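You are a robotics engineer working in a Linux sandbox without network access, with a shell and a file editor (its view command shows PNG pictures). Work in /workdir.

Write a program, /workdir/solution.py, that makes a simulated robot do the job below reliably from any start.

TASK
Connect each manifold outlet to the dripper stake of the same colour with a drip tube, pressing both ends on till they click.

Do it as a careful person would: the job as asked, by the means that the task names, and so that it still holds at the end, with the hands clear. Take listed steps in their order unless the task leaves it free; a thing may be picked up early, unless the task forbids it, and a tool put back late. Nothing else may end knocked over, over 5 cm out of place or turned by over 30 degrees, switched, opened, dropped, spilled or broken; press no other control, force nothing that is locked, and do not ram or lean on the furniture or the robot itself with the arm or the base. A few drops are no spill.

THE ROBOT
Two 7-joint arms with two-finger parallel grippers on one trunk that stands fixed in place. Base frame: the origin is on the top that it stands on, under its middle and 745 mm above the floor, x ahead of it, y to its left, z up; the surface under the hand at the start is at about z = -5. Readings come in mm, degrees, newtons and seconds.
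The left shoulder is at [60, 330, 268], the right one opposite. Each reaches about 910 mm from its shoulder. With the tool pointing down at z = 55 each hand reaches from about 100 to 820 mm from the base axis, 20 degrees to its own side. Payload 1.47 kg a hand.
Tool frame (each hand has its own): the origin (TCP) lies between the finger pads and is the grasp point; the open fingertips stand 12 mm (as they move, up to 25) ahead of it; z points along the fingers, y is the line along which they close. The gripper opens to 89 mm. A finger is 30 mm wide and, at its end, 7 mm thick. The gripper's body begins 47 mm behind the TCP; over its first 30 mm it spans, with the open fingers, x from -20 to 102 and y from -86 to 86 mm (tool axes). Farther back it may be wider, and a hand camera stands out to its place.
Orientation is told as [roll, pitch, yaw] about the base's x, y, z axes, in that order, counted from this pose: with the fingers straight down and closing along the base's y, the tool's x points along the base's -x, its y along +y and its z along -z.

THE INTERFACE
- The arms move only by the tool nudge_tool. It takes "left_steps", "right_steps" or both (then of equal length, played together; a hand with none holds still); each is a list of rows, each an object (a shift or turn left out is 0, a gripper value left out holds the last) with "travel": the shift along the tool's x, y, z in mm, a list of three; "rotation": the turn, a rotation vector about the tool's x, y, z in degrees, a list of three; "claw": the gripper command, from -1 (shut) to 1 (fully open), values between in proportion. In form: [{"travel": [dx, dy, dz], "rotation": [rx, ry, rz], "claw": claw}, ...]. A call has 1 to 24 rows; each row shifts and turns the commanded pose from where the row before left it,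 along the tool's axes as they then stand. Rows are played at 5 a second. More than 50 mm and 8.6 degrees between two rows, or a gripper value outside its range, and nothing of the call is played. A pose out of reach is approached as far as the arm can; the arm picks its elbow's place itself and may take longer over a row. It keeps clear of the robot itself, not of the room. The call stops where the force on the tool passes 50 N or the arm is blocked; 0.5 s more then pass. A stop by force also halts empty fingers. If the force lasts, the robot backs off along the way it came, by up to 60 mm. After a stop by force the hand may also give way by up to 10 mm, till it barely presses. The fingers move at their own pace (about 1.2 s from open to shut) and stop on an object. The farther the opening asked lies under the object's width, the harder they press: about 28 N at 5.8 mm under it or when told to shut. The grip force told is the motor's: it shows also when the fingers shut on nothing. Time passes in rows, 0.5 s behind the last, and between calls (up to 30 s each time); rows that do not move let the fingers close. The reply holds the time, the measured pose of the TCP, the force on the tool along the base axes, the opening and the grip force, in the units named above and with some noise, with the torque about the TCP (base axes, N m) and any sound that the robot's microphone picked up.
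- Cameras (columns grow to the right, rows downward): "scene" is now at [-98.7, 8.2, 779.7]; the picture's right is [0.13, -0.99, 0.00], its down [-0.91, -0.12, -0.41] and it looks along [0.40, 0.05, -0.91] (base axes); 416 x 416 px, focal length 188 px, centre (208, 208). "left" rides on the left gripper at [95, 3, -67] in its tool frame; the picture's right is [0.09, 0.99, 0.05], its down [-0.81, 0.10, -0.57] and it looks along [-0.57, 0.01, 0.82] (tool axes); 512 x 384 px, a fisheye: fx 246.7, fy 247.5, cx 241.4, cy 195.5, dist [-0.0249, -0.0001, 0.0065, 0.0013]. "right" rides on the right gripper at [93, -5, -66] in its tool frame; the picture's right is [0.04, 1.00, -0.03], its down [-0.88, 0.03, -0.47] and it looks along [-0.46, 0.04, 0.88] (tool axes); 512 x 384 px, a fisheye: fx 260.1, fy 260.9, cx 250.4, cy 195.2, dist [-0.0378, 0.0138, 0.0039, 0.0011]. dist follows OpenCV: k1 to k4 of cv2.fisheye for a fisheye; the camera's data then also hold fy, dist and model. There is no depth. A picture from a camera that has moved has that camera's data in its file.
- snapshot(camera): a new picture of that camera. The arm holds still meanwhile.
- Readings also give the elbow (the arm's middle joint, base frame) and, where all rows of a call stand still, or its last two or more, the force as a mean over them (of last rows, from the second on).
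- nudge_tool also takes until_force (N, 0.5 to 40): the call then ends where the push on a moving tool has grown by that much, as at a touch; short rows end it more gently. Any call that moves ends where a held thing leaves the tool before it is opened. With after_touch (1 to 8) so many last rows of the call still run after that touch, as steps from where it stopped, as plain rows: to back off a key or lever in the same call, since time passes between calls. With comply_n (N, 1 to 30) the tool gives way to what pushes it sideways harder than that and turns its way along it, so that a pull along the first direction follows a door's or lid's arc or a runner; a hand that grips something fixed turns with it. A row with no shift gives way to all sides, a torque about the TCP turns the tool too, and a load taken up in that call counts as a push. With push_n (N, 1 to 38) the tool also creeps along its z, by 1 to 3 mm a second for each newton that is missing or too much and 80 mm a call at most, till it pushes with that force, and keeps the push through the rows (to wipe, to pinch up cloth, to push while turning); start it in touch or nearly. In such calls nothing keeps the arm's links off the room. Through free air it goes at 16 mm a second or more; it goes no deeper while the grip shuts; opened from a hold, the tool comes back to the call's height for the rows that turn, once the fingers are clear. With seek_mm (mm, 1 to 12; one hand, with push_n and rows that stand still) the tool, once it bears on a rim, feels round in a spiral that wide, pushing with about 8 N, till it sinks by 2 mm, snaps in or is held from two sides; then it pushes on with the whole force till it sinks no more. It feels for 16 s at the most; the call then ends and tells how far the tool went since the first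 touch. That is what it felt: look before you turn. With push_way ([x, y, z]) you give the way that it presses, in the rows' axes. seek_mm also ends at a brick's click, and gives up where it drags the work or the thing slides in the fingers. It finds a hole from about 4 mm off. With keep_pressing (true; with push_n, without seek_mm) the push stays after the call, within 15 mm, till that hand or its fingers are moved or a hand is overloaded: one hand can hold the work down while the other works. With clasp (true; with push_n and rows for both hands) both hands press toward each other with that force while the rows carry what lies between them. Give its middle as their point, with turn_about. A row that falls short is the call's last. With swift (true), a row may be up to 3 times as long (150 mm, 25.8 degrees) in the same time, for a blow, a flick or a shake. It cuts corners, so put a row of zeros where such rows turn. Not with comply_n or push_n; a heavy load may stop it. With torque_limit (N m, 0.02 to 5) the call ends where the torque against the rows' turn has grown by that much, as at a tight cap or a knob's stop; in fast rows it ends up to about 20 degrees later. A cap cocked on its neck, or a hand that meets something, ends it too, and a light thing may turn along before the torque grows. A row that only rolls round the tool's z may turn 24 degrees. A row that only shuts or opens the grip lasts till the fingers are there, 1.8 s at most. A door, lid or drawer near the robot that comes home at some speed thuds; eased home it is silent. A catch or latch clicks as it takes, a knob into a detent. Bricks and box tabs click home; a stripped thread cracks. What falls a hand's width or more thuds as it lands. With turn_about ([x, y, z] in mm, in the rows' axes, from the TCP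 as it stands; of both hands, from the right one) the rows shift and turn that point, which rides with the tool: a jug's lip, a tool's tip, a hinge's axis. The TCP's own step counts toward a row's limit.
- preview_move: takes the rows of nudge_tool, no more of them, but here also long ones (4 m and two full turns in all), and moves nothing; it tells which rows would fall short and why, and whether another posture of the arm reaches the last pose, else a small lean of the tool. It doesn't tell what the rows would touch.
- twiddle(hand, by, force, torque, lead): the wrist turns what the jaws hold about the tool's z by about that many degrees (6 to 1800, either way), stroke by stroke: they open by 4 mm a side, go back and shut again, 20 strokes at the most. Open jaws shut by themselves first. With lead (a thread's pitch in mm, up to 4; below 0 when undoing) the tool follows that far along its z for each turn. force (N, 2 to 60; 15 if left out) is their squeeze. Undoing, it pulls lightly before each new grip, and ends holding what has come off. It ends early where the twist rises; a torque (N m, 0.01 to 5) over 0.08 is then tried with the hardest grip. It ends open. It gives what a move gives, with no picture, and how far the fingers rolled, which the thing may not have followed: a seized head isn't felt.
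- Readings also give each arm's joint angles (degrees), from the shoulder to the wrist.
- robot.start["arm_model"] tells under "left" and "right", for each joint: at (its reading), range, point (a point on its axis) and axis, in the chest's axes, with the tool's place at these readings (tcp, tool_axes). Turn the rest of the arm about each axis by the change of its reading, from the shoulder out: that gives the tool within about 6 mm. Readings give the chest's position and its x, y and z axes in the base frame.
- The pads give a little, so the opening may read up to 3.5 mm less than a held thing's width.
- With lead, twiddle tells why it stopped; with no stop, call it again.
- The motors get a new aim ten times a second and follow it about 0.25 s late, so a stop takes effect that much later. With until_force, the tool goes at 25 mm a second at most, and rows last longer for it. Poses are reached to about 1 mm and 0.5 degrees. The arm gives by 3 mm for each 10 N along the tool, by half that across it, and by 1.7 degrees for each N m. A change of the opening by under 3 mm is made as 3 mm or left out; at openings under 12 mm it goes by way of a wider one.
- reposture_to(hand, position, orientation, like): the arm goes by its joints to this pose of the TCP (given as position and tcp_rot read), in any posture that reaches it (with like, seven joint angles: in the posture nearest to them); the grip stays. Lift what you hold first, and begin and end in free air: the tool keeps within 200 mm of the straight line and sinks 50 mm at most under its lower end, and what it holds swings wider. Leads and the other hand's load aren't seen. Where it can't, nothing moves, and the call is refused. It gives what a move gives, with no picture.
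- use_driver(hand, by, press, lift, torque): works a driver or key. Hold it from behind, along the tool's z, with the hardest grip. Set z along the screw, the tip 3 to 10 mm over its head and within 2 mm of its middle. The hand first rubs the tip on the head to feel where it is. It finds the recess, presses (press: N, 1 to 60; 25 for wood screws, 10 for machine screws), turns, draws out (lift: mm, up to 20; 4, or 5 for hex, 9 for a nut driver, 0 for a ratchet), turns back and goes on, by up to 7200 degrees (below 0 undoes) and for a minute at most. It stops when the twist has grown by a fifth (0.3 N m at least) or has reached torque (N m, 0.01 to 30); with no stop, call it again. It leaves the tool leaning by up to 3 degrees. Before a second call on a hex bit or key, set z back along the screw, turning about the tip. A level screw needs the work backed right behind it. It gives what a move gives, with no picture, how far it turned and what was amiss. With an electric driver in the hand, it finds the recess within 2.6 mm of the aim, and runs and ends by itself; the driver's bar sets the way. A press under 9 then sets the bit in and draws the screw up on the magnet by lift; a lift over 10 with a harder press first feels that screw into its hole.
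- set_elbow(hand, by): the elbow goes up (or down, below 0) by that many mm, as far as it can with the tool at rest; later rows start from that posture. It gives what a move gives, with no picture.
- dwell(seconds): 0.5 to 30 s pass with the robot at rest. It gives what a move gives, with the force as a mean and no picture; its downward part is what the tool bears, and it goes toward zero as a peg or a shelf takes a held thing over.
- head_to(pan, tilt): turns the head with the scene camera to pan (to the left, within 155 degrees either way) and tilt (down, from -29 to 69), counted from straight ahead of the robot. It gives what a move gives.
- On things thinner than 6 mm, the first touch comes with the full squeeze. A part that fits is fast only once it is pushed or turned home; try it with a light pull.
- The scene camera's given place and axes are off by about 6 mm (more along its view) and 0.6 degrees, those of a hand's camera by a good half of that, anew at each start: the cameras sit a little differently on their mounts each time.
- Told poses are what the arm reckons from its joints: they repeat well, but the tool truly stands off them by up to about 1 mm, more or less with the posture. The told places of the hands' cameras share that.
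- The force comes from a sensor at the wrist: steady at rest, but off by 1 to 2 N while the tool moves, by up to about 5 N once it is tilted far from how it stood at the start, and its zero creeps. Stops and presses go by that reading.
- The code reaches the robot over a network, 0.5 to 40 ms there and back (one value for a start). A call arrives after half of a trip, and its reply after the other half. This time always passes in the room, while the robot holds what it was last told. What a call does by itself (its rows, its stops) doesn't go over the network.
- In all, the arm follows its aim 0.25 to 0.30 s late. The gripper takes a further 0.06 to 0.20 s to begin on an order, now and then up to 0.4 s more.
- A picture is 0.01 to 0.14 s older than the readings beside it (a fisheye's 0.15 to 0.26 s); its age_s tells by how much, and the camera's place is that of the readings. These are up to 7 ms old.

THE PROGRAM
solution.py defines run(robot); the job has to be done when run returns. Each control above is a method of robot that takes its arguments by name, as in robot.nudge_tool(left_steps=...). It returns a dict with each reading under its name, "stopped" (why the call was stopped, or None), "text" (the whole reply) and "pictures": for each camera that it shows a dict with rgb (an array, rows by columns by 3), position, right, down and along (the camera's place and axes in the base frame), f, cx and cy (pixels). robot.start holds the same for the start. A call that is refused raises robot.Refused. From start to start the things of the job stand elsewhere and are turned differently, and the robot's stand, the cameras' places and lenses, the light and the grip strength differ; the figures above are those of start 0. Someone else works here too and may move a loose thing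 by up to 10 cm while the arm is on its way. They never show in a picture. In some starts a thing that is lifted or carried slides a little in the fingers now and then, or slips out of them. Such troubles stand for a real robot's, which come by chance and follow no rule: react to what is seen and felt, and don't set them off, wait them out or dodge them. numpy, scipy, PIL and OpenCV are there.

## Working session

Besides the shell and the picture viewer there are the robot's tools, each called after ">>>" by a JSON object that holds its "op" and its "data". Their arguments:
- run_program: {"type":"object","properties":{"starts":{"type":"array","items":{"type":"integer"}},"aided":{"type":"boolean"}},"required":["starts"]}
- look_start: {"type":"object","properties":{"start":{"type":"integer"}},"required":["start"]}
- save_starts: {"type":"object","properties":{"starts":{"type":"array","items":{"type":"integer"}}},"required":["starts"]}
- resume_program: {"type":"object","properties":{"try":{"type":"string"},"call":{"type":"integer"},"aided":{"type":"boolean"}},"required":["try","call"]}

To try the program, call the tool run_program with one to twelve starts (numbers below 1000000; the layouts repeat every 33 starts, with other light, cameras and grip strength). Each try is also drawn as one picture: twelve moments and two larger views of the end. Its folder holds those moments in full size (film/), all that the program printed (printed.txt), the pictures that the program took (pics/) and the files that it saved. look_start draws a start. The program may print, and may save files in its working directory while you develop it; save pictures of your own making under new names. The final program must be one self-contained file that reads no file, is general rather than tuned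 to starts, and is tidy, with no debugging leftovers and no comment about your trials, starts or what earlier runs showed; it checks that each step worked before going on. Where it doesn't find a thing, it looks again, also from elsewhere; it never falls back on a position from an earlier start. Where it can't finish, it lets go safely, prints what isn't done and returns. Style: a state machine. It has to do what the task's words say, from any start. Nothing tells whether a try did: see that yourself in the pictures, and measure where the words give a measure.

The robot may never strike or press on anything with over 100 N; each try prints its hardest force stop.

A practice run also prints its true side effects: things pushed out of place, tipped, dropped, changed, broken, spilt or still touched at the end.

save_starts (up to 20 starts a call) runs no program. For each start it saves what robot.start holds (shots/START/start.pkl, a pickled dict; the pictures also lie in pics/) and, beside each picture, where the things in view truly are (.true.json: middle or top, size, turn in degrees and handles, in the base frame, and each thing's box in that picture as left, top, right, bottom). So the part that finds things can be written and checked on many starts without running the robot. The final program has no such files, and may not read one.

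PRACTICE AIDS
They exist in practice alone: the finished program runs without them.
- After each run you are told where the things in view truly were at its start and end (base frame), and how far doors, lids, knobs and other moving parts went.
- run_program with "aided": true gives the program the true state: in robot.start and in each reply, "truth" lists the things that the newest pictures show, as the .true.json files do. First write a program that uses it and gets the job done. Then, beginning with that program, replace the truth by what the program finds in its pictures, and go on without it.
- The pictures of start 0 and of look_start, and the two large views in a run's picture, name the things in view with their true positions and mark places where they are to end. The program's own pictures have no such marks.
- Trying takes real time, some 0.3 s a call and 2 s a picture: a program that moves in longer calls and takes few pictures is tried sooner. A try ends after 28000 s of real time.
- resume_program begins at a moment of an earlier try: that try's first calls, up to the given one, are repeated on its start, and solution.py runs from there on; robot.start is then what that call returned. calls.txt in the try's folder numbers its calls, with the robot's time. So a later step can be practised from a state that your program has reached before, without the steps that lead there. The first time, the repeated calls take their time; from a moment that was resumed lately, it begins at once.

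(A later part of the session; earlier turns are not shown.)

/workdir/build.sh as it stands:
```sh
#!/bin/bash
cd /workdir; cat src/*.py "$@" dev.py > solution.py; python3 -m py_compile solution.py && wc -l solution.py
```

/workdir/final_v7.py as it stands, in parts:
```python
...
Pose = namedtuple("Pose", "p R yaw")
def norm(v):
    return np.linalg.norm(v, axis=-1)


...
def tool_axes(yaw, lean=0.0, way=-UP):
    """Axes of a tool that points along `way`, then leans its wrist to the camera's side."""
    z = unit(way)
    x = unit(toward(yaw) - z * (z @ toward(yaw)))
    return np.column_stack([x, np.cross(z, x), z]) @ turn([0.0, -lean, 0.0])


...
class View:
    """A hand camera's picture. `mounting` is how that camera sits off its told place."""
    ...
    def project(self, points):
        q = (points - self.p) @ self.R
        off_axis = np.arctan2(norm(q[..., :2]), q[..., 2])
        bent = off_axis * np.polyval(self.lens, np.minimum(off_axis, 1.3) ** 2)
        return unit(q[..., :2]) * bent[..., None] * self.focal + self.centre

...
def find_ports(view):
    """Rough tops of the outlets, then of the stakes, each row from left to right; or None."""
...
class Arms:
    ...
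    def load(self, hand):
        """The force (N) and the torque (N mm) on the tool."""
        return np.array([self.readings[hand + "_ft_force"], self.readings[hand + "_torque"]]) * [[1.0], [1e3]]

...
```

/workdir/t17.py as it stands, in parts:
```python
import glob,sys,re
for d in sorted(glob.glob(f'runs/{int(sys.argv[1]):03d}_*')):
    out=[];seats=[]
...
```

>>> {"op": "run_program", "data": {"starts": [20,21,22,23,24,25,26,27,28,29,30,31]}}

```text
start 20: the program ran to its end; ended at 865 s after 760 calls; force stops 0; side effects: none; picture: runs/039_start20/film.png
truly, at the start (base frame, mm): drip tube middle [311.0, 502.0, 3.0]; tube connector middle [226.0, 521.0, 8.0], turned 94.0 degrees; tube connector middle [227.0, 465.0, 8.0], turned 97.0 degrees; drip tube middle [514.0, 448.0, 3.0]; tube connector middle [434.0, 494.0, 8.0], turned -92.0 degrees; tube connector middle [428.0, 400.0, 8.0], turned 99.0 degrees; drip tube middle [688.0, 310.0, 3.0]; tube connector middle [593.0, 283.0, 8.0], turned -57.0 degrees; tube connector middle [673.0, 214.0, 8.0], turned 152.0 degrees; drip tube middle [149.0, -173.0, 3.0]; tube connector middle [179.0, -93.0, 8.0], turned -35.0 degrees; tube connector middle [207.0, -110.0, 8.0], turned -19.0 degrees; drip tube middle [264.0, -219.0, 3.0]; tube connector middle [274.0, -123.0, 8.0], turned 146.0 degrees; tube connector middle [359.0, -191.0, 8.0], turned -52.0 degrees
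truly, at the end (base frame, mm): drip tube middle [343.0, 235.0, 171.0]; tube connector middle [411.0, 208.0, 114.0], turned 84.0 degrees; tube connector middle [303.0, 263.0, 73.0], turned 141.0 degrees; drip tube middle [350.0, 218.0, 163.0]; tube connector middle [430.0, 281.0, 114.0], turned 68.0 degrees; tube connector middle [278.0, 166.0, 73.0], turned 114.0 degrees; drip tube middle [300.0, 57.0, 172.0]; tube connector middle [372.0, 63.0, 114.0], turned 67.0 degrees; tube connector middle [253.0, 69.0, 73.0], turned 95.0 degrees; drip tube middle [307.0, 65.0, 168.0]; tube connector middle [353.0, -9.0, 114.0], turned 77.0 degrees; tube connector middle [265.0, 118.0, 73.0], turned 117.0 degrees; drip tube middle [343.0, 193.0, 166.0]; tube connector middle [290.0, 214.0, 73.0], turned -67.0 degrees; tube connector middle [392.0, 136.0, 114.0], turned -126.0 degrees; lobelia plant middle [547.0, -455.0, 119.0], turned -15.0 degrees
Each outlet is connected to its stake.

start 21: the program ran to its end; ended at 1131 s after 1010 calls; force stops 1, the hardest at 50 N; side effects: none; picture: runs/039_start21/film.png
truly, at the start (base frame, mm): drip tube middle [149.0, 165.0, -2.0]; tube connector middle [224.0, 133.0, 1.0], turned 54.0 degrees; tube connector middle [178.0, 84.0, 0.0], turned 22.0 degrees; drip tube middle [306.0, 130.0, -4.0]; tube connector middle [314.0, 43.0, 0.0], turned 25.0 degrees; tube connector middle [355.0, 58.0, 0.0], turned -162.0 degrees; drip tube middle [341.0, 119.0, 3.0]; tube connector middle [425.0, 59.0, 1.0], turned 49.0 degrees; tube connector middle [420.0, 155.0, 1.0], turned 81.0 degrees; drip tube middle [-10.0, -557.0, -4.0]; tube connector middle [43.0, -486.0, 0.0], turned -50.0 degrees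; tube connector middle [77.0, -532.0, 0.0], turned -58.0 degrees; drip tube middle [325.0, -535.0, -4.0]; tube connector middle [303.0, -436.0, 0.0], turned 169.0 degrees; white daisy plant middle [702.0, 291.0, 152.0], turned -6.0 degrees
truly, at the end (base frame, mm): drip tube middle [289.0, -172.0, 165.0]; tube connector middle [352.0, -201.0, 107.0], turned 81.0 degrees; tube connector middle [239.0, -140.0, 66.0], turned 52.0 degrees; drip tube middle [289.0, -88.0, 161.0]; tube connector middle [244.0, -90.0, 66.0], turned -103.0 degrees; tube connector middle [359.0, -126.0, 107.0], turned -71.0 degrees; drip tube middle [281.0, -271.0, 162.0]; tube connector middle [224.0, -289.0, 66.0], turned 132.0 degrees; tube connector middle [344.0, -276.0, 107.0], turned -127.0 degrees; drip tube middle [291.0, -118.0, 154.0]; tube connector middle [367.0, -52.0, 107.0], turned 80.0 degrees; tube connector middle [234.0, -189.0, 66.0], turned 43.0 degrees; drip tube middle [273.0, -292.0, 161.0]; tube connector middle [229.0, -239.0, 66.0], turned 178.0 degrees; tube connector middle [337.0, -351.0, 107.0], turned -107.0 degrees; lobelia plant middle [597.0, -761.0, 112.0], turned -6.0 degrees
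bring: the right hand fell short of [ 221. -281.  134.]
bring: the ports are out of reach
lay_down: the left hand fell short of [604.  16.  62.]
lay_down: the left hand fell short of [604.  16.  62.]
take: the hanging connector is not where it was seen
Each outlet is connected to its stake.

start 22: the program ran to its end; ended at 897 s after 796 calls; force stops 0; side effects: none; picture: runs/039_start22/film.png
truly, at the start (base frame, mm): drip tube middle [222.0, 295.0, 1.0]; tube connector middle [154.0, 240.0, 5.0], turned -42.0 degrees; tube connector middle [189.0, 214.0, 5.0], turned 149.0 degrees; drip tube middle [443.0, 374.0, 1.0]; tube connector middle [352.0, 339.0, 5.0], turned -51.0 degrees; tube connector middle [438.0, 276.0, 5.0], turned 160.0 degrees; drip tube middle [626.0, 205.0, 1.0]; tube connector middle [541.0, 189.0, 5.0], turned -57.0 degrees; tube connector middle [575.0, 126.0, 5.0], turned 148.0 degrees; drip tube middle [275.0, -305.0, 1.0]; tube connector middle [229.0, -230.0, 5.0], turned -156.0 degrees; tube connector middle [264.0, -221.0, 5.0], turned -156.0 degrees; drip tube middle [457.0, -332.0, 1.0]; tube connector middle [385.0, -267.0, 5.0], turned -147.0 degrees; tube connector middle [470.0, -241.0, 5.0], turned 15.0 degrees; white daisy plant middle [726.0, 517.0, 156.0], turned -6.0 degrees
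truly, at the end (base frame, mm): drip tube middle [315.0, 108.0, 159.0]; tube connector middle [258.0, 38.0, 70.0], turned -107.0 degrees; tube connector middle [390.0, 175.0, 111.0], turned -71.0 degrees; drip tube middle [312.0, 56.0, 168.0]; tube connector middle [375.0, 26.0, 111.0], turned 93.0 degrees; tube connector middle [263.0, 88.0, 70.0], turned 95.0 degrees; drip tube middle [317.0, 145.0, 162.0]; tube connector middle [268.0, 137.0, 70.0], turned -80.0 degrees; tube connector middle [382.0, 100.0, 111.0], turned -78.0 degrees; drip tube middle [294.0, -67.0, 165.0]; tube connector middle [252.0, -12.0, 70.0], turned -108.0 degrees; tube connector middle [359.0, -123.0, 111.0], turned -116.0 degrees; drip tube middle [296.0, -54.0, 166.0]; tube connector middle [367.0, -49.0, 111.0], turned 78.0 degrees; tube connector middle [247.0, -61.0, 70.0], turned 85.0 degrees; lobelia plant middle [620.0, -534.0, 117.0], turned -6.0 degrees
Each outlet is connected to its stake.

start 23: the program ran to its end; ended at 918 s after 848 calls; force stops 0; side effects: none; picture: runs/039_start23/film.png
truly, at the start (base frame, mm): drip tube middle [353.0, 301.0, -2.0]; tube connector middle [263.0, 279.0, -1.0], turned -66.0 degrees; tube connector middle [302.0, 240.0, -1.0], turned -73.0 degrees; drip tube middle [287.0, 198.0, 1.0]; tube connector middle [272.0, 112.0, 0.0], turned 79.0 degrees; tube connector middle [316.0, 120.0, 0.0], turned 75.0 degrees; drip tube middle [434.0, 249.0, -5.0]; tube connector middle [416.0, 156.0, -1.0], turned 11.0 degrees; tube connector middle [479.0, 176.0, -1.0], turned 5.0 degrees; drip tube middle [205.0, -379.0, -5.0]; tube connector middle [154.0, -309.0, -1.0], turned 76.0 degrees; tube connector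 middle [197.0, -291.0, -1.0], turned 24.0 degrees; drip tube middle [542.0, -374.0, -5.0]; tube connector middle [508.0, -294.0, -1.0], turned 171.0 degrees; tube connector middle [585.0, -287.0, -1.0], turned -5.0 degrees; white daisy plant middle [715.0, 384.0, 150.0], turned -5.0 degrees
truly, at the end (base frame, mm): drip tube middle [303.0, -24.0, 152.0]; tube connector middle [250.0, -99.0, 64.0], turned -116.0 degrees; tube connector middle [381.0, 39.0, 106.0], turned -69.0 degrees; drip tube middle [316.0, -28.0, 163.0]; tube connector middle [259.0, 0.0, 64.0], turned -110.0 degrees; tube connector middle [374.0, -36.0, 106.0], turned -78.0 degrees; drip tube middle [307.0, -67.0, 163.0]; tube connector middle [254.0, -49.0, 64.0], turned -108.0 degrees; tube connector middle [367.0, -110.0, 106.0], turned -66.0 degrees; drip tube middle [293.0, -202.0, 159.0]; tube connector middle [245.0, -149.0, 64.0], turned -52.0 degrees; tube connector middle [353.0, -259.0, 106.0], turned -83.0 degrees; drip tube middle [286.0, -202.0, 162.0]; tube connector middle [240.0, -199.0, 64.0], turned -143.0 degrees; tube connector middle [360.0, -185.0, 106.0], turned -118.0 degrees; lobelia plant middle [616.0, -668.0, 111.0], turned -5.0 degrees
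Each outlet is connected to its stake.

start 24: the program ran to its end; ended at 948 s after 833 calls; force stops 0; side effects: none; picture: runs/039_start24/film.png
truly, at the start (base frame, mm): drip tube middle [146.0, 458.0, -2.0]; tube connector middle [157.0, 370.0, 2.0], turned 179.0 degrees; tube connector middle [212.0, 395.0, 2.0], turned -152.0 degrees; drip tube middle [367.0, 452.0, -3.0]; tube connector middle [264.0, 451.0, 2.0], turned -74.0 degrees; tube connector middle [341.0, 356.0, 2.0], turned 145.0 degrees; drip tube middle [516.0, 350.0, -2.0]; tube connector middle [585.0, 295.0, 2.0], turned 87.0 degrees; tube connector middle [606.0, 343.0, 2.0], turned -113.0 degrees; drip tube middle [203.0, -211.0, -3.0]; drip tube middle [366.0, -317.0, -2.0]; tube connector middle [347.0, -224.0, 2.0], turned 23.0 degrees; tube connector middle [411.0, -250.0, 2.0], turned -14.0 degrees
truly, at the end (base frame, mm): drip tube middle [287.0, 5.0, 162.0]; tube connector middle [354.0, -50.0, 108.0], turned 72.0 degrees; tube connector middle [241.0, 55.0, 66.0], turned 88.0 degrees; drip tube middle [306.0, 168.0, 155.0]; tube connector middle [369.0, 249.0, 107.0], turned 96.0 degrees; tube connector middle [244.0, 105.0, 67.0], turned 93.0 degrees; drip tube middle [292.0, 186.0, 165.0]; tube connector middle [365.0, 174.0, 108.0], turned 75.0 degrees; tube connector middle [249.0, 205.0, 66.0], turned 95.0 degrees; drip tube middle [291.0, 16.0, 165.0]; tube connector middle [358.0, 24.0, 107.0], turned 83.0 degrees; tube connector middle [239.0, 5.0, 66.0], turned 75.0 degrees; drip tube middle [290.0, 89.0, 117.0]; tube connector middle [246.0, 155.0, 66.0], turned -33.0 degrees; tube connector middle [361.0, 99.0, 107.0], turned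 -106.0 degrees; lobelia plant middle [636.0, -447.0, 113.0], turned -3.0 degrees
measure_ports: the collars do not fit the pictures
take: the left hand has lost its connector
Each outlet is connected to its stake.

start 25: the program ran to its end; ended at 884 s after 772 calls; force stops 0; side effects: none; picture: runs/039_start25/film.png
truly, at the start (base frame, mm): drip tube middle [260.0, 323.0, 3.0]; tube connector middle [194.0, 251.0, 7.0], turned -23.0 degrees; tube connector middle [301.0, 232.0, 7.0], turned -172.0 degrees; drip tube middle [353.0, 372.0, 3.0]; tube connector middle [315.0, 289.0, 7.0], turned 6.0 degrees; tube connector middle [393.0, 286.0, 7.0], turned -171.0 degrees; drip tube middle [436.0, 348.0, 3.0]; tube connector middle [419.0, 257.0, 7.0], turned 4.0 degrees; tube connector middle [490.0, 274.0, 7.0], turned -157.0 degrees; drip tube middle [226.0, -309.0, 3.0]; tube connector middle [248.0, -221.0, 7.0], turned 146.0 degrees; tube connector middle [309.0, -266.0, 7.0], turned -45.0 degrees; drip tube middle [407.0, -375.0, 3.0]; tube connector middle [328.0, -342.0, 7.0], turned -153.0 degrees; tube connector middle [396.0, -272.0, 7.0], turned 12.0 degrees
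truly, at the end (base frame, mm): drip tube middle [283.0, 68.0, 162.0]; tube connector middle [230.0, -8.0, 73.0], turned -87.0 degrees; tube connector middle [351.0, 139.0, 114.0], turned -66.0 degrees; drip tube middle [278.0, 98.0, 168.0]; tube connector middle [232.0, 92.0, 73.0], turned -91.0 degrees; tube connector middle [349.0, 64.0, 114.0], turned -66.0 degrees; drip tube middle [289.0, 40.0, 165.0]; tube connector middle [230.0, 42.0, 72.0], turned -114.0 degrees; tube connector middle [347.0, -11.0, 114.0], turned -68.0 degrees; drip tube middle [276.0, -110.0, 168.0]; tube connector middle [228.0, -58.0, 72.0], turned -80.0 degrees; tube connector middle [344.0, -161.0, 114.0], turned -111.0 degrees; drip tube middle [276.0, -100.0, 170.0]; tube connector middle [346.0, -86.0, 114.0], turned 102.0 degrees; tube connector middle [227.0, -108.0, 73.0], turned 139.0 degrees; lobelia plant middle [636.0, -549.0, 118.0], turned -1.0 degrees
take: the left hand has lost its connector
Each outlet is connected to its stake.

start 26: the program ran to its end; ended at 1074 s after 1035 calls; force stops 0; side effects: none; picture: runs/039_start26/film.png
truly, at the start (base frame, mm): drip tube middle [134.0, 179.0, 2.0]; tube connector middle [148.0, 96.0, 7.0], turned -157.0 degrees; tube connector middle [168.0, 98.0, 7.0], turned 17.0 degrees; drip tube middle [190.0, 151.0, 6.0]; tube connector middle [240.0, 65.0, 7.0], turned 39.0 degrees; tube connector middle [284.0, 156.0, 7.0], turned 74.0 degrees; drip tube middle [455.0, 165.0, 2.0]; tube connector middle [470.0, 72.0, 7.0], turned 25.0 degrees; tube connector middle [525.0, 110.0, 7.0], turned 36.0 degrees; drip tube middle [419.0, -473.0, 4.0]; tube connector middle [328.0, -474.0,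 7.0], turned 72.0 degrees; tube connector middle [369.0, -389.0, 8.0], turned 4.0 degrees; drip tube middle [451.0, -439.0, 2.0]; tube connector middle [514.0, -381.0, 7.0], turned 88.0 degrees; tube connector middle [531.0, -408.0, 7.0], turned 116.0 degrees; white daisy plant middle [519.0, 431.0, 158.0], turned 14.0 degrees
truly, at the end (base frame, mm): drip tube middle [272.0, -92.0, 163.0]; tube connector middle [239.0, -178.0, 73.0], turned -118.0 degrees; tube connector middle [318.0, -4.0, 115.0], turned -57.0 degrees; drip tube middle [310.0, -253.0, 174.0]; tube connector middle [263.0, -275.0, 73.0], turned -9.0 degrees; tube connector middle [372.0, -223.0, 115.0], turned -33.0 degrees; drip tube middle [315.0, -249.0, 170.0]; tube connector middle [251.0, -227.0, 73.0], turned -137.0 degrees; tube connector middle [389.0, -295.0, 115.0], turned -64.0 degrees; drip tube middle [285.0, -143.0, 172.0]; tube connector middle [227.0, -129.0, 73.0], turned -93.0 degrees; tube connector middle [354.0, -150.0, 115.0], turned -69.0 degrees; drip tube middle [259.0, -62.0, 169.0]; tube connector middle [336.0, -77.0, 115.0], turned 70.0 degrees; tube connector middle [215.0, -81.0, 73.0], turned 64.0 degrees; white daisy plant middle [519.0, 431.0, 158.0], turned 14.0 degrees
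take: the hanging connector is not where it was seen
Each outlet is connected to its stake.

start 27: the program ran to its end; ended at 868 s after 787 calls; force stops 0; side effects: none; picture: runs/039_start27/film.png
truly, at the start (base frame, mm): drip tube middle [66.0, 151.0, -3.0]; tube connector middle [150.0, 100.0, 1.0], turned 69.0 degrees; tube connector middle [146.0, 202.0, 1.0], turned -75.0 degrees; drip tube middle [337.0, 323.0, -3.0]; tube connector middle [272.0, 259.0, 1.0], turned -26.0 degrees; tube connector middle [326.0, 238.0, 1.0], turned 146.0 degrees; drip tube middle [463.0, 417.0, -3.0]; tube connector middle [462.0, 329.0, 1.0], turned 15.0 degrees; tube connector middle [505.0, 342.0, 1.0], turned 14.0 degrees; drip tube middle [187.0, -329.0, -3.0]; tube connector middle [157.0, -231.0, 1.0], turned -178.0 degrees; tube connector middle [272.0, -277.0, 1.0], turned -41.0 degrees; drip tube middle [407.0, -352.0, -3.0]; tube connector middle [391.0, -252.0, 1.0], turned 173.0 degrees; tube connector middle [493.0, -305.0, 1.0], turned -44.0 degrees; white daisy plant middle [596.0, 561.0, 152.0], turned 7.0 degrees
truly, at the end (base frame, mm): drip tube middle [315.0, -93.0, 162.0]; tube connector middle [254.0, -61.0, 66.0], turned -97.0 degrees; tube connector middle [384.0, -145.0, 107.0], turned -98.0 degrees; drip tube middle [299.0, 24.0, 164.0]; tube connector middle [365.0, 3.0, 107.0], turned 101.0 degrees; tube connector middle [242.0, 38.0, 66.0], turned 71.0 degrees; drip tube middle [279.0, 88.0, 162.0]; tube connector middle [355.0, 78.0, 107.0], turned 106.0 degrees; tube connector middle [235.0, 88.0, 66.0], turned 85.0 degrees; drip tube middle [289.0, 69.0, 154.0]; tube connector middle [346.0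, 152.0, 107.0], turned 94.0 degrees; tube connector middle [248.0, -12.0, 66.0], turned 97.0 degrees; drip tube middle [307.0, -104.0, 164.0]; tube connector middle [261.0, -111.0, 66.0], turned -93.0 degrees; tube connector middle [374.0, -70.0, 107.0], turned -108.0 degrees; white daisy plant middle [596.0, 561.0, 152.0], turned 7.0 degrees
Each outlet is connected to its stake.

start 28: the program ran to its end; ended at 1277 s after 1097 calls; force stops 0; side effects: none; picture: runs/039_start28/film.png
truly, at the start (base frame, mm): drip tube middle [41.0, 189.0, 0.0]; tube connector middle [64.0, 110.0, 4.0], turned -133.0 degrees; tube connector middle [95.0, 119.0, 4.0], turned -159.0 degrees; drip tube middle [276.0, 306.0, 0.0]; tube connector middle [241.0, 224.0, 4.0], turned -164.0 degrees; tube connector middle [308.0, 222.0, 4.0], turned 169.0 degrees; drip tube middle [476.0, 192.0, 0.0]; tube connector middle [383.0, 156.0, 4.0], turned -52.0 degrees; tube connector middle [486.0, 91.0, 4.0], turned 170.0 degrees; drip tube middle [164.0, -523.0, 0.0]; tube connector middle [150.0, -437.0, 4.0], turned -157.0 degrees; tube connector middle [200.0, -448.0, 4.0], turned 170.0 degrees; drip tube middle [509.0, -389.0, 0.0]; tube connector middle [414.0, -396.0, 4.0], turned -106.0 degrees; tube connector middle [469.0, -293.0, 4.0], turned 34.0 degrees; white daisy plant middle [586.0, 428.0, 155.0], turned 3.0 degrees
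truly, at the end (base frame, mm): drip tube middle [250.0, -44.0, 158.0]; tube connector middle [197.0, -119.0, 69.0], turned -85.0 degrees; tube connector middle [307.0, 37.0, 110.0], turned -63.0 degrees; drip tube middle [249.0, -205.0, 168.0]; tube connector middle [202.0, -219.0, 69.0], turned -79.0 degrees; tube connector middle [318.0, -187.0, 110.0], turned -38.0 degrees; drip tube middle [246.0, -67.0, 160.0]; tube connector middle [194.0, -69.0, 69.0], turned -76.0 degrees; tube connector middle [314.0, -112.0, 110.0], turned -62.0 degrees; drip tube middle [247.0, -226.0, 159.0]; tube connector middle [199.0, -169.0, 69.0], turned -42.0 degrees; tube connector middle [323.0, -262.0, 110.0], turned -33.0 degrees; drip tube middle [234.0, -28.0, 166.0]; tube connector middle [191.0, -19.0, 69.0], turned -95.0 degrees; tube connector middle [310.0, -38.0, 110.0], turned -88.0 degrees; white daisy plant middle [586.0, 428.0, 155.0], turned 3.0 degrees
take: the left hand has lost its connector
seat: the connector did not find its barb
take: the hanging connector is not where it was seen
take: the hanging connector is out of reach
Each outlet is connected to its stake.

start 29: the program ran to its end; ended at 848 s after 743 calls; force stops 0; side effects: none; picture: runs/039_start29/film.png
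truly, at the start (base frame, mm): drip tube middle [237.0, 221.0, 3.0]; tube connector middle [145.0, 219.0, 4.0], turned 120.0 degrees; tube connector middle [189.0, 136.0, 4.0], turned 131.0 degrees; drip tube middle [299.0, 221.0, 0.0]; tube connector middle [277.0, 127.0, 4.0], turned -6.0 degrees; tube connector middle [356.0, 152.0, 4.0], turned 28.0 degrees; drip tube middle [461.0, 258.0, 0.0]; tube connector middle [380.0, 208.0, 4.0], turned -38.0 degrees; tube connector middle [474.0, 160.0, 4.0], turned 171.0 degrees; drip tube middle [324.0, -465.0, 0.0]; tube connector middle [291.0, -384.0, 4.0], turned -7.0 degrees; tube connector middle [358.0, -378.0, 4.0], turned -1.0 degrees; drip tube middle [420.0, -465.0, 0.0]; tube connector middle [395.0, -375.0, 4.0], turned 179.0 degrees; tube connector middle [464.0, -388.0, 4.0], turned 163.0 degrees
truly, at the end (base frame, mm): drip tube middle [279.0, -62.0, 167.0]; tube connector middle [222.0, -63.0, 70.0], turned -85.0 degrees; tube connector middle [346.0, -92.0, 110.0], turned -59.0 degrees; drip tube middle [268.0, -28.0, 158.0]; tube connector middle [230.0, -112.0, 69.0], turned -87.0 degrees; tube connector middle [321.0, 55.0, 110.0], turned -76.0 degrees; drip tube middle [256.0, -2.0, 164.0]; tube connector middle [213.0, -13.0, 69.0], turned -69.0 degrees; tube connector middle [333.0, -19.0, 110.0], turned -55.0 degrees; drip tube middle [293.0, -199.0, 166.0]; tube connector middle [358.0, -166.0, 110.0], turned 95.0 degrees; tube connector middle [246.0, -211.0, 69.0], turned 57.0 degrees; drip tube middle [295.0, -204.0, 164.0]; tube connector middle [238.0, -161.0, 69.0], turned -105.0 degrees; tube connector middle [371.0, -240.0, 110.0], turned -107.0 degrees; white daisy plant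 middle [555.0, 474.0, 156.0], turned 9.0 degrees
Each outlet is connected to its stake.

start 30: the program ran to its end; ended at 849 s after 763 calls; force stops 0; side effects: none; picture: runs/039_start30/film.png
truly, at the start (base frame, mm): drip tube middle [79.0, 159.0, 2.0]; tube connector middle [123.0, 83.0, 6.0], turned 33.0 degrees; tube connector middle [154.0, 114.0, 6.0], turned -131.0 degrees; drip tube middle [227.0, 229.0, 2.0]; tube connector middle [185.0, 140.0, 7.0], turned -152.0 degrees; tube connector middle [301.0, 157.0, 6.0], turned -162.0 degrees; drip tube middle [551.0, 169.0, 2.0]; tube connector middle [518.0, 81.0, 6.0], turned -7.0 degrees; tube connector middle [598.0, 89.0, 6.0], turned -165.0 degrees; drip tube middle [364.0, -494.0, 2.0]; tube connector middle [326.0, -416.0, 6.0], turned -169.0 degrees; tube connector middle [382.0, -405.0, 6.0], turned 6.0 degrees; drip tube middle [539.0, -331.0, 2.0]; tube connector middle [581.0, -252.0, 6.0], turned -18.0 degrees
truly, at the end (base frame, mm): drip tube middle [292.0, -18.0, 161.0]; tube connector middle [255.0, -104.0, 72.0], turned -94.0 degrees; tube connector middle [344.0, 65.0, 113.0], turned -65.0 degrees; drip tube middle [281.0, 8.0, 167.0]; tube connector middle [237.0, -5.0, 72.0], turned -31.0 degrees; tube connector middle [357.0, -9.0, 113.0], turned -38.0 degrees; drip tube middle [304.0, -45.0, 165.0]; tube connector middle [246.0, -54.0, 72.0], turned -98.0 degrees; tube connector middle [371.0, -83.0, 113.0], turned -61.0 degrees; drip tube middle [319.0, -189.0, 169.0]; tube connector middle [384.0, -157.0, 113.0], turned 92.0 degrees; tube connector middle [273.0, -202.0, 72.0], turned 58.0 degrees; drip tube middle [321.0, -195.0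, 167.0]; tube connector middle [264.0, -153.0, 72.0], turned -115.0 degrees; tube connector middle [397.0, -230.0, 113.0], turned -106.0 degrees; white daisy plant middle [573.0, 486.0, 158.0], turned 10.0 degrees
Each outlet is connected to its stake.

start 31: the program ran to its end; ended at 1012 s after 921 calls; force stops 0; side effects: none; picture: runs/039_start31/film.png
truly, at the start (base frame, mm): drip tube middle [103.0, 160.0, -6.0]; tube connector middle [70.0, 63.0, -1.0], turned -1.0 degrees; tube connector middle [185.0, 103.0, -1.0], turned -145.0 degrees; drip tube middle [323.0, 349.0, -6.0]; tube connector middle [275.0, 275.0, -1.0], turned 48.0 degrees; tube connector middle [316.0, 261.0, -1.0], turned 139.0 degrees; drip tube middle [460.0, 274.0, -6.0]; tube connector middle [500.0, 192.0, -1.0], turned 54.0 degrees; tube connector middle [538.0, 233.0, -1.0], turned -147.0 degrees; drip tube middle [298.0, -328.0, -6.0]; tube connector middle [216.0, -288.0, -1.0], turned -135.0 degrees; tube connector middle [262.0, -248.0, -1.0], turned 47.0 degrees; drip tube middle [597.0, -162.0, -6.0]; tube connector middle [508.0, -150.0, -1.0], turned -118.0 degrees; tube connector middle [539.0, -91.0, -1.0], turned 59.0 degrees; white daisy plant middle [608.0, 533.0, 149.0], turned 6.0 degrees
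truly, at the end (base frame, mm): drip tube middle [308.0, -117.0, 161.0]; tube connector middle [376.0, -167.0, 107.0], turned 83.0 degrees; tube connector middle [249.0, -79.0, 65.0], turned 65.0 degrees; drip tube middle [279.0, 81.0, 161.0]; tube connector middle [234.0, 70.0, 65.0], turned -105.0 degrees; tube connector middle [354.0, 57.0, 106.0], turned -58.0 degrees; drip tube middle [296.0, 14.0, 164.0]; tube connector middle [239.0, 20.0, 65.0], turned -79.0 degrees; tube connector middle [361.0, -18.0, 106.0], turned -52.0 degrees; drip tube middle [288.0, 51.0, 154.0]; tube connector middle [347.0, 131.0, 106.0], turned 104.0 degrees; tube connector middle [244.0, -30.0, 65.0], turned 96.0 degrees; drip tube middle [300.0, -125.0, 163.0]; tube connector middle [254.0, -129.0, 65.0], turned -104.0 degrees; tube connector middle [369.0, -93.0, 107.0], turned -108.0 degrees; white daisy plant middle [608.0, 533.0, 149.0], turned 6.0 degrees
Each outlet is connected to its stake.
```

```bash
cd /workdir && ls runs/039_start24 runs/039_start24/film; ls runs/039_start24/pics | tail -6; tail -3 runs/039_start24/calls.txt | cut -c1-300; grep -n -i "force\b.*limit\|50 N\|stopped" runs/039_start21/calls.txt | grep -v "as much as" | head -5 | cut -c1-400
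```

```text
runs/039_start24:
calls.txt
film
film.png
pics
printed.txt
solution.py

runs/039_start24/film:
00_0s.png
01_36s.png
02_75s.png
03_111s.png
04_162s.png
05_229s.png
06_320s.png
07_443s.png
08_607s.png
09_712s.png
10_831s.png
11_948s.png
841_right.json
841_right.png
887_left.json
887_left.png
889_right.json
889_right.png
831 946.5 s snapshot
832 947.5 s dwell
833 947.5 s snapshot
```

View /workdir/runs/039_start24/film.png

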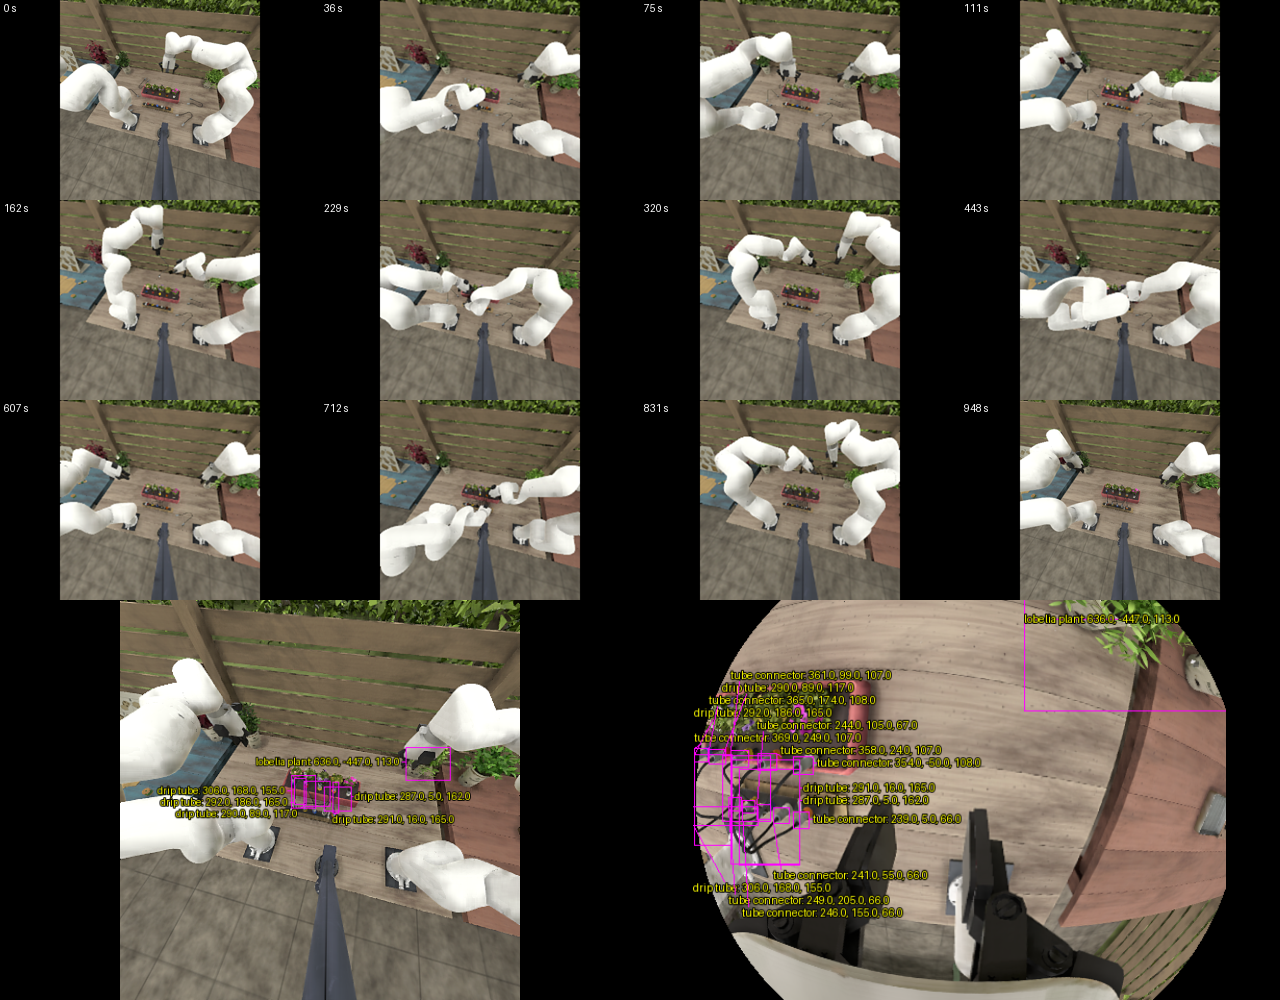

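```bash
cd /workdir && cat > t45.py <<'E'
import sys,glob,json,cv2,numpy as np
from final_v7 import *
tiles=[]
for d in sorted(glob.glob(f'runs/{int(sys.argv[1]):03d}_*'),key=lambda d:int(d.split('start')[1])):
    best=None
    for f in sorted(glob.glob(d+'/pics/*_left.png'),key=lambda f:int(f.split('/')[-1].split('_')[0]))[1:4]:
        j=json.load(open(f[:-4]+'.json')); j['rgb']=cv2.imread(f)[...,::-1]
        v=View(j,np.zeros(6),Pose(np.array(j['position'])-[95,0,67],tool_axes(0.),0.),89.); t=find_ports(v)
        if t is not None:
            p=v.project(t); e=norm(p.mean(0)-v.centre)
            if best is None or e<best[0]: best=(e,f,p)
    _,f,p=best; c=p.mean(0).astype(int); im=cv2.copyMakeBorder(cv2.imread(f),150,150,150,150,0)[c[1]+90:c[1]+210,c[0]+40:c[0]+260]
    im=cv2.resize(im,None,fx=1.7,fy=1.7,interpolation=cv2.INTER_CUBIC); cv2.putText(im,d.split('start')[1],(3,195),0,0.6,(0,255,255),2); tiles.append(im)
while len(tiles)%4: tiles.append(tiles[0]*0)
cv2.imwrite('v/a.png',np.vstack([np.hstack(tiles[i:i+4]) for i in range(0,len(tiles),4)]))
E
python t45.py 39; cat runs/039_start21/printed.txt | cut -c1-150; awk '{print $4}' runs/039_start21/calls.txt | sort | uniq -c; awk 'NF>4' runs/039_start21/calls.txt | cut -c1-200 | head -5
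```

```text
bring: the right hand fell short of [ 221. -281.  134.]
bring: the ports are out of reach
lay_down: the left hand fell short of [604.  16.  62.]
lay_down: the left hand fell short of [604.  16.  62.]
take: the hanging connector is not where it was seen
Each outlet is connected to its stake.
     97 dwell
    641 nudge_tool
    151 preview_move
     29 reposture_to
     91 snapshot
```

View /workdir/v/a.png

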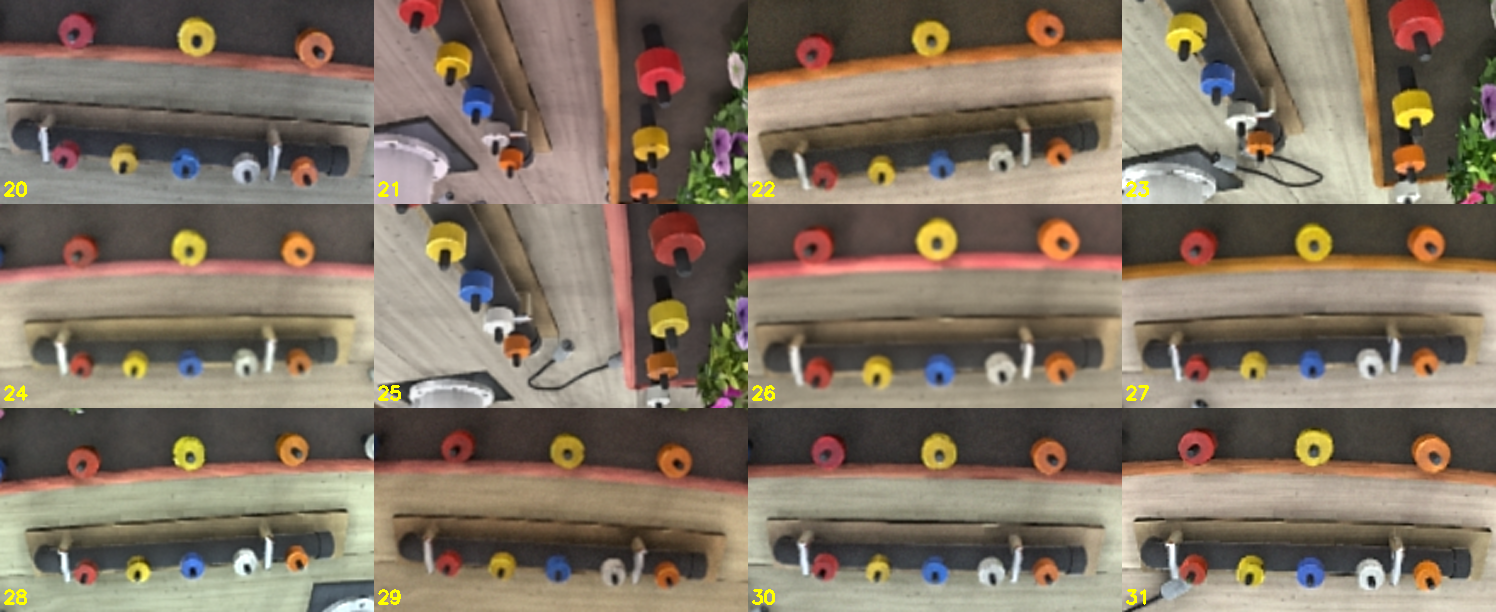

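```bash
cd /workdir && sed -i 's/\[c\[1\]+90:c\[1\]+210,c\[0\]+40:c\[0\]+260\]/[c[1]+110:c[1]+290,c[0]+20:c[0]+380]/; s/150,150,150,150/200,200,200,200/; s/fx=1.7,fy=1.7/fx=1,fy=1/; s/(3,195)/(3,175)/; s/e=norm(p.mean(0)-v.centre)/e=abs(p[0,1]-p[4,1])+0.2*norm(p.mean(0)-v.centre)/' t45.py && python t45.py 39 && ./build.sh
```

```text
1665 solution.py
```

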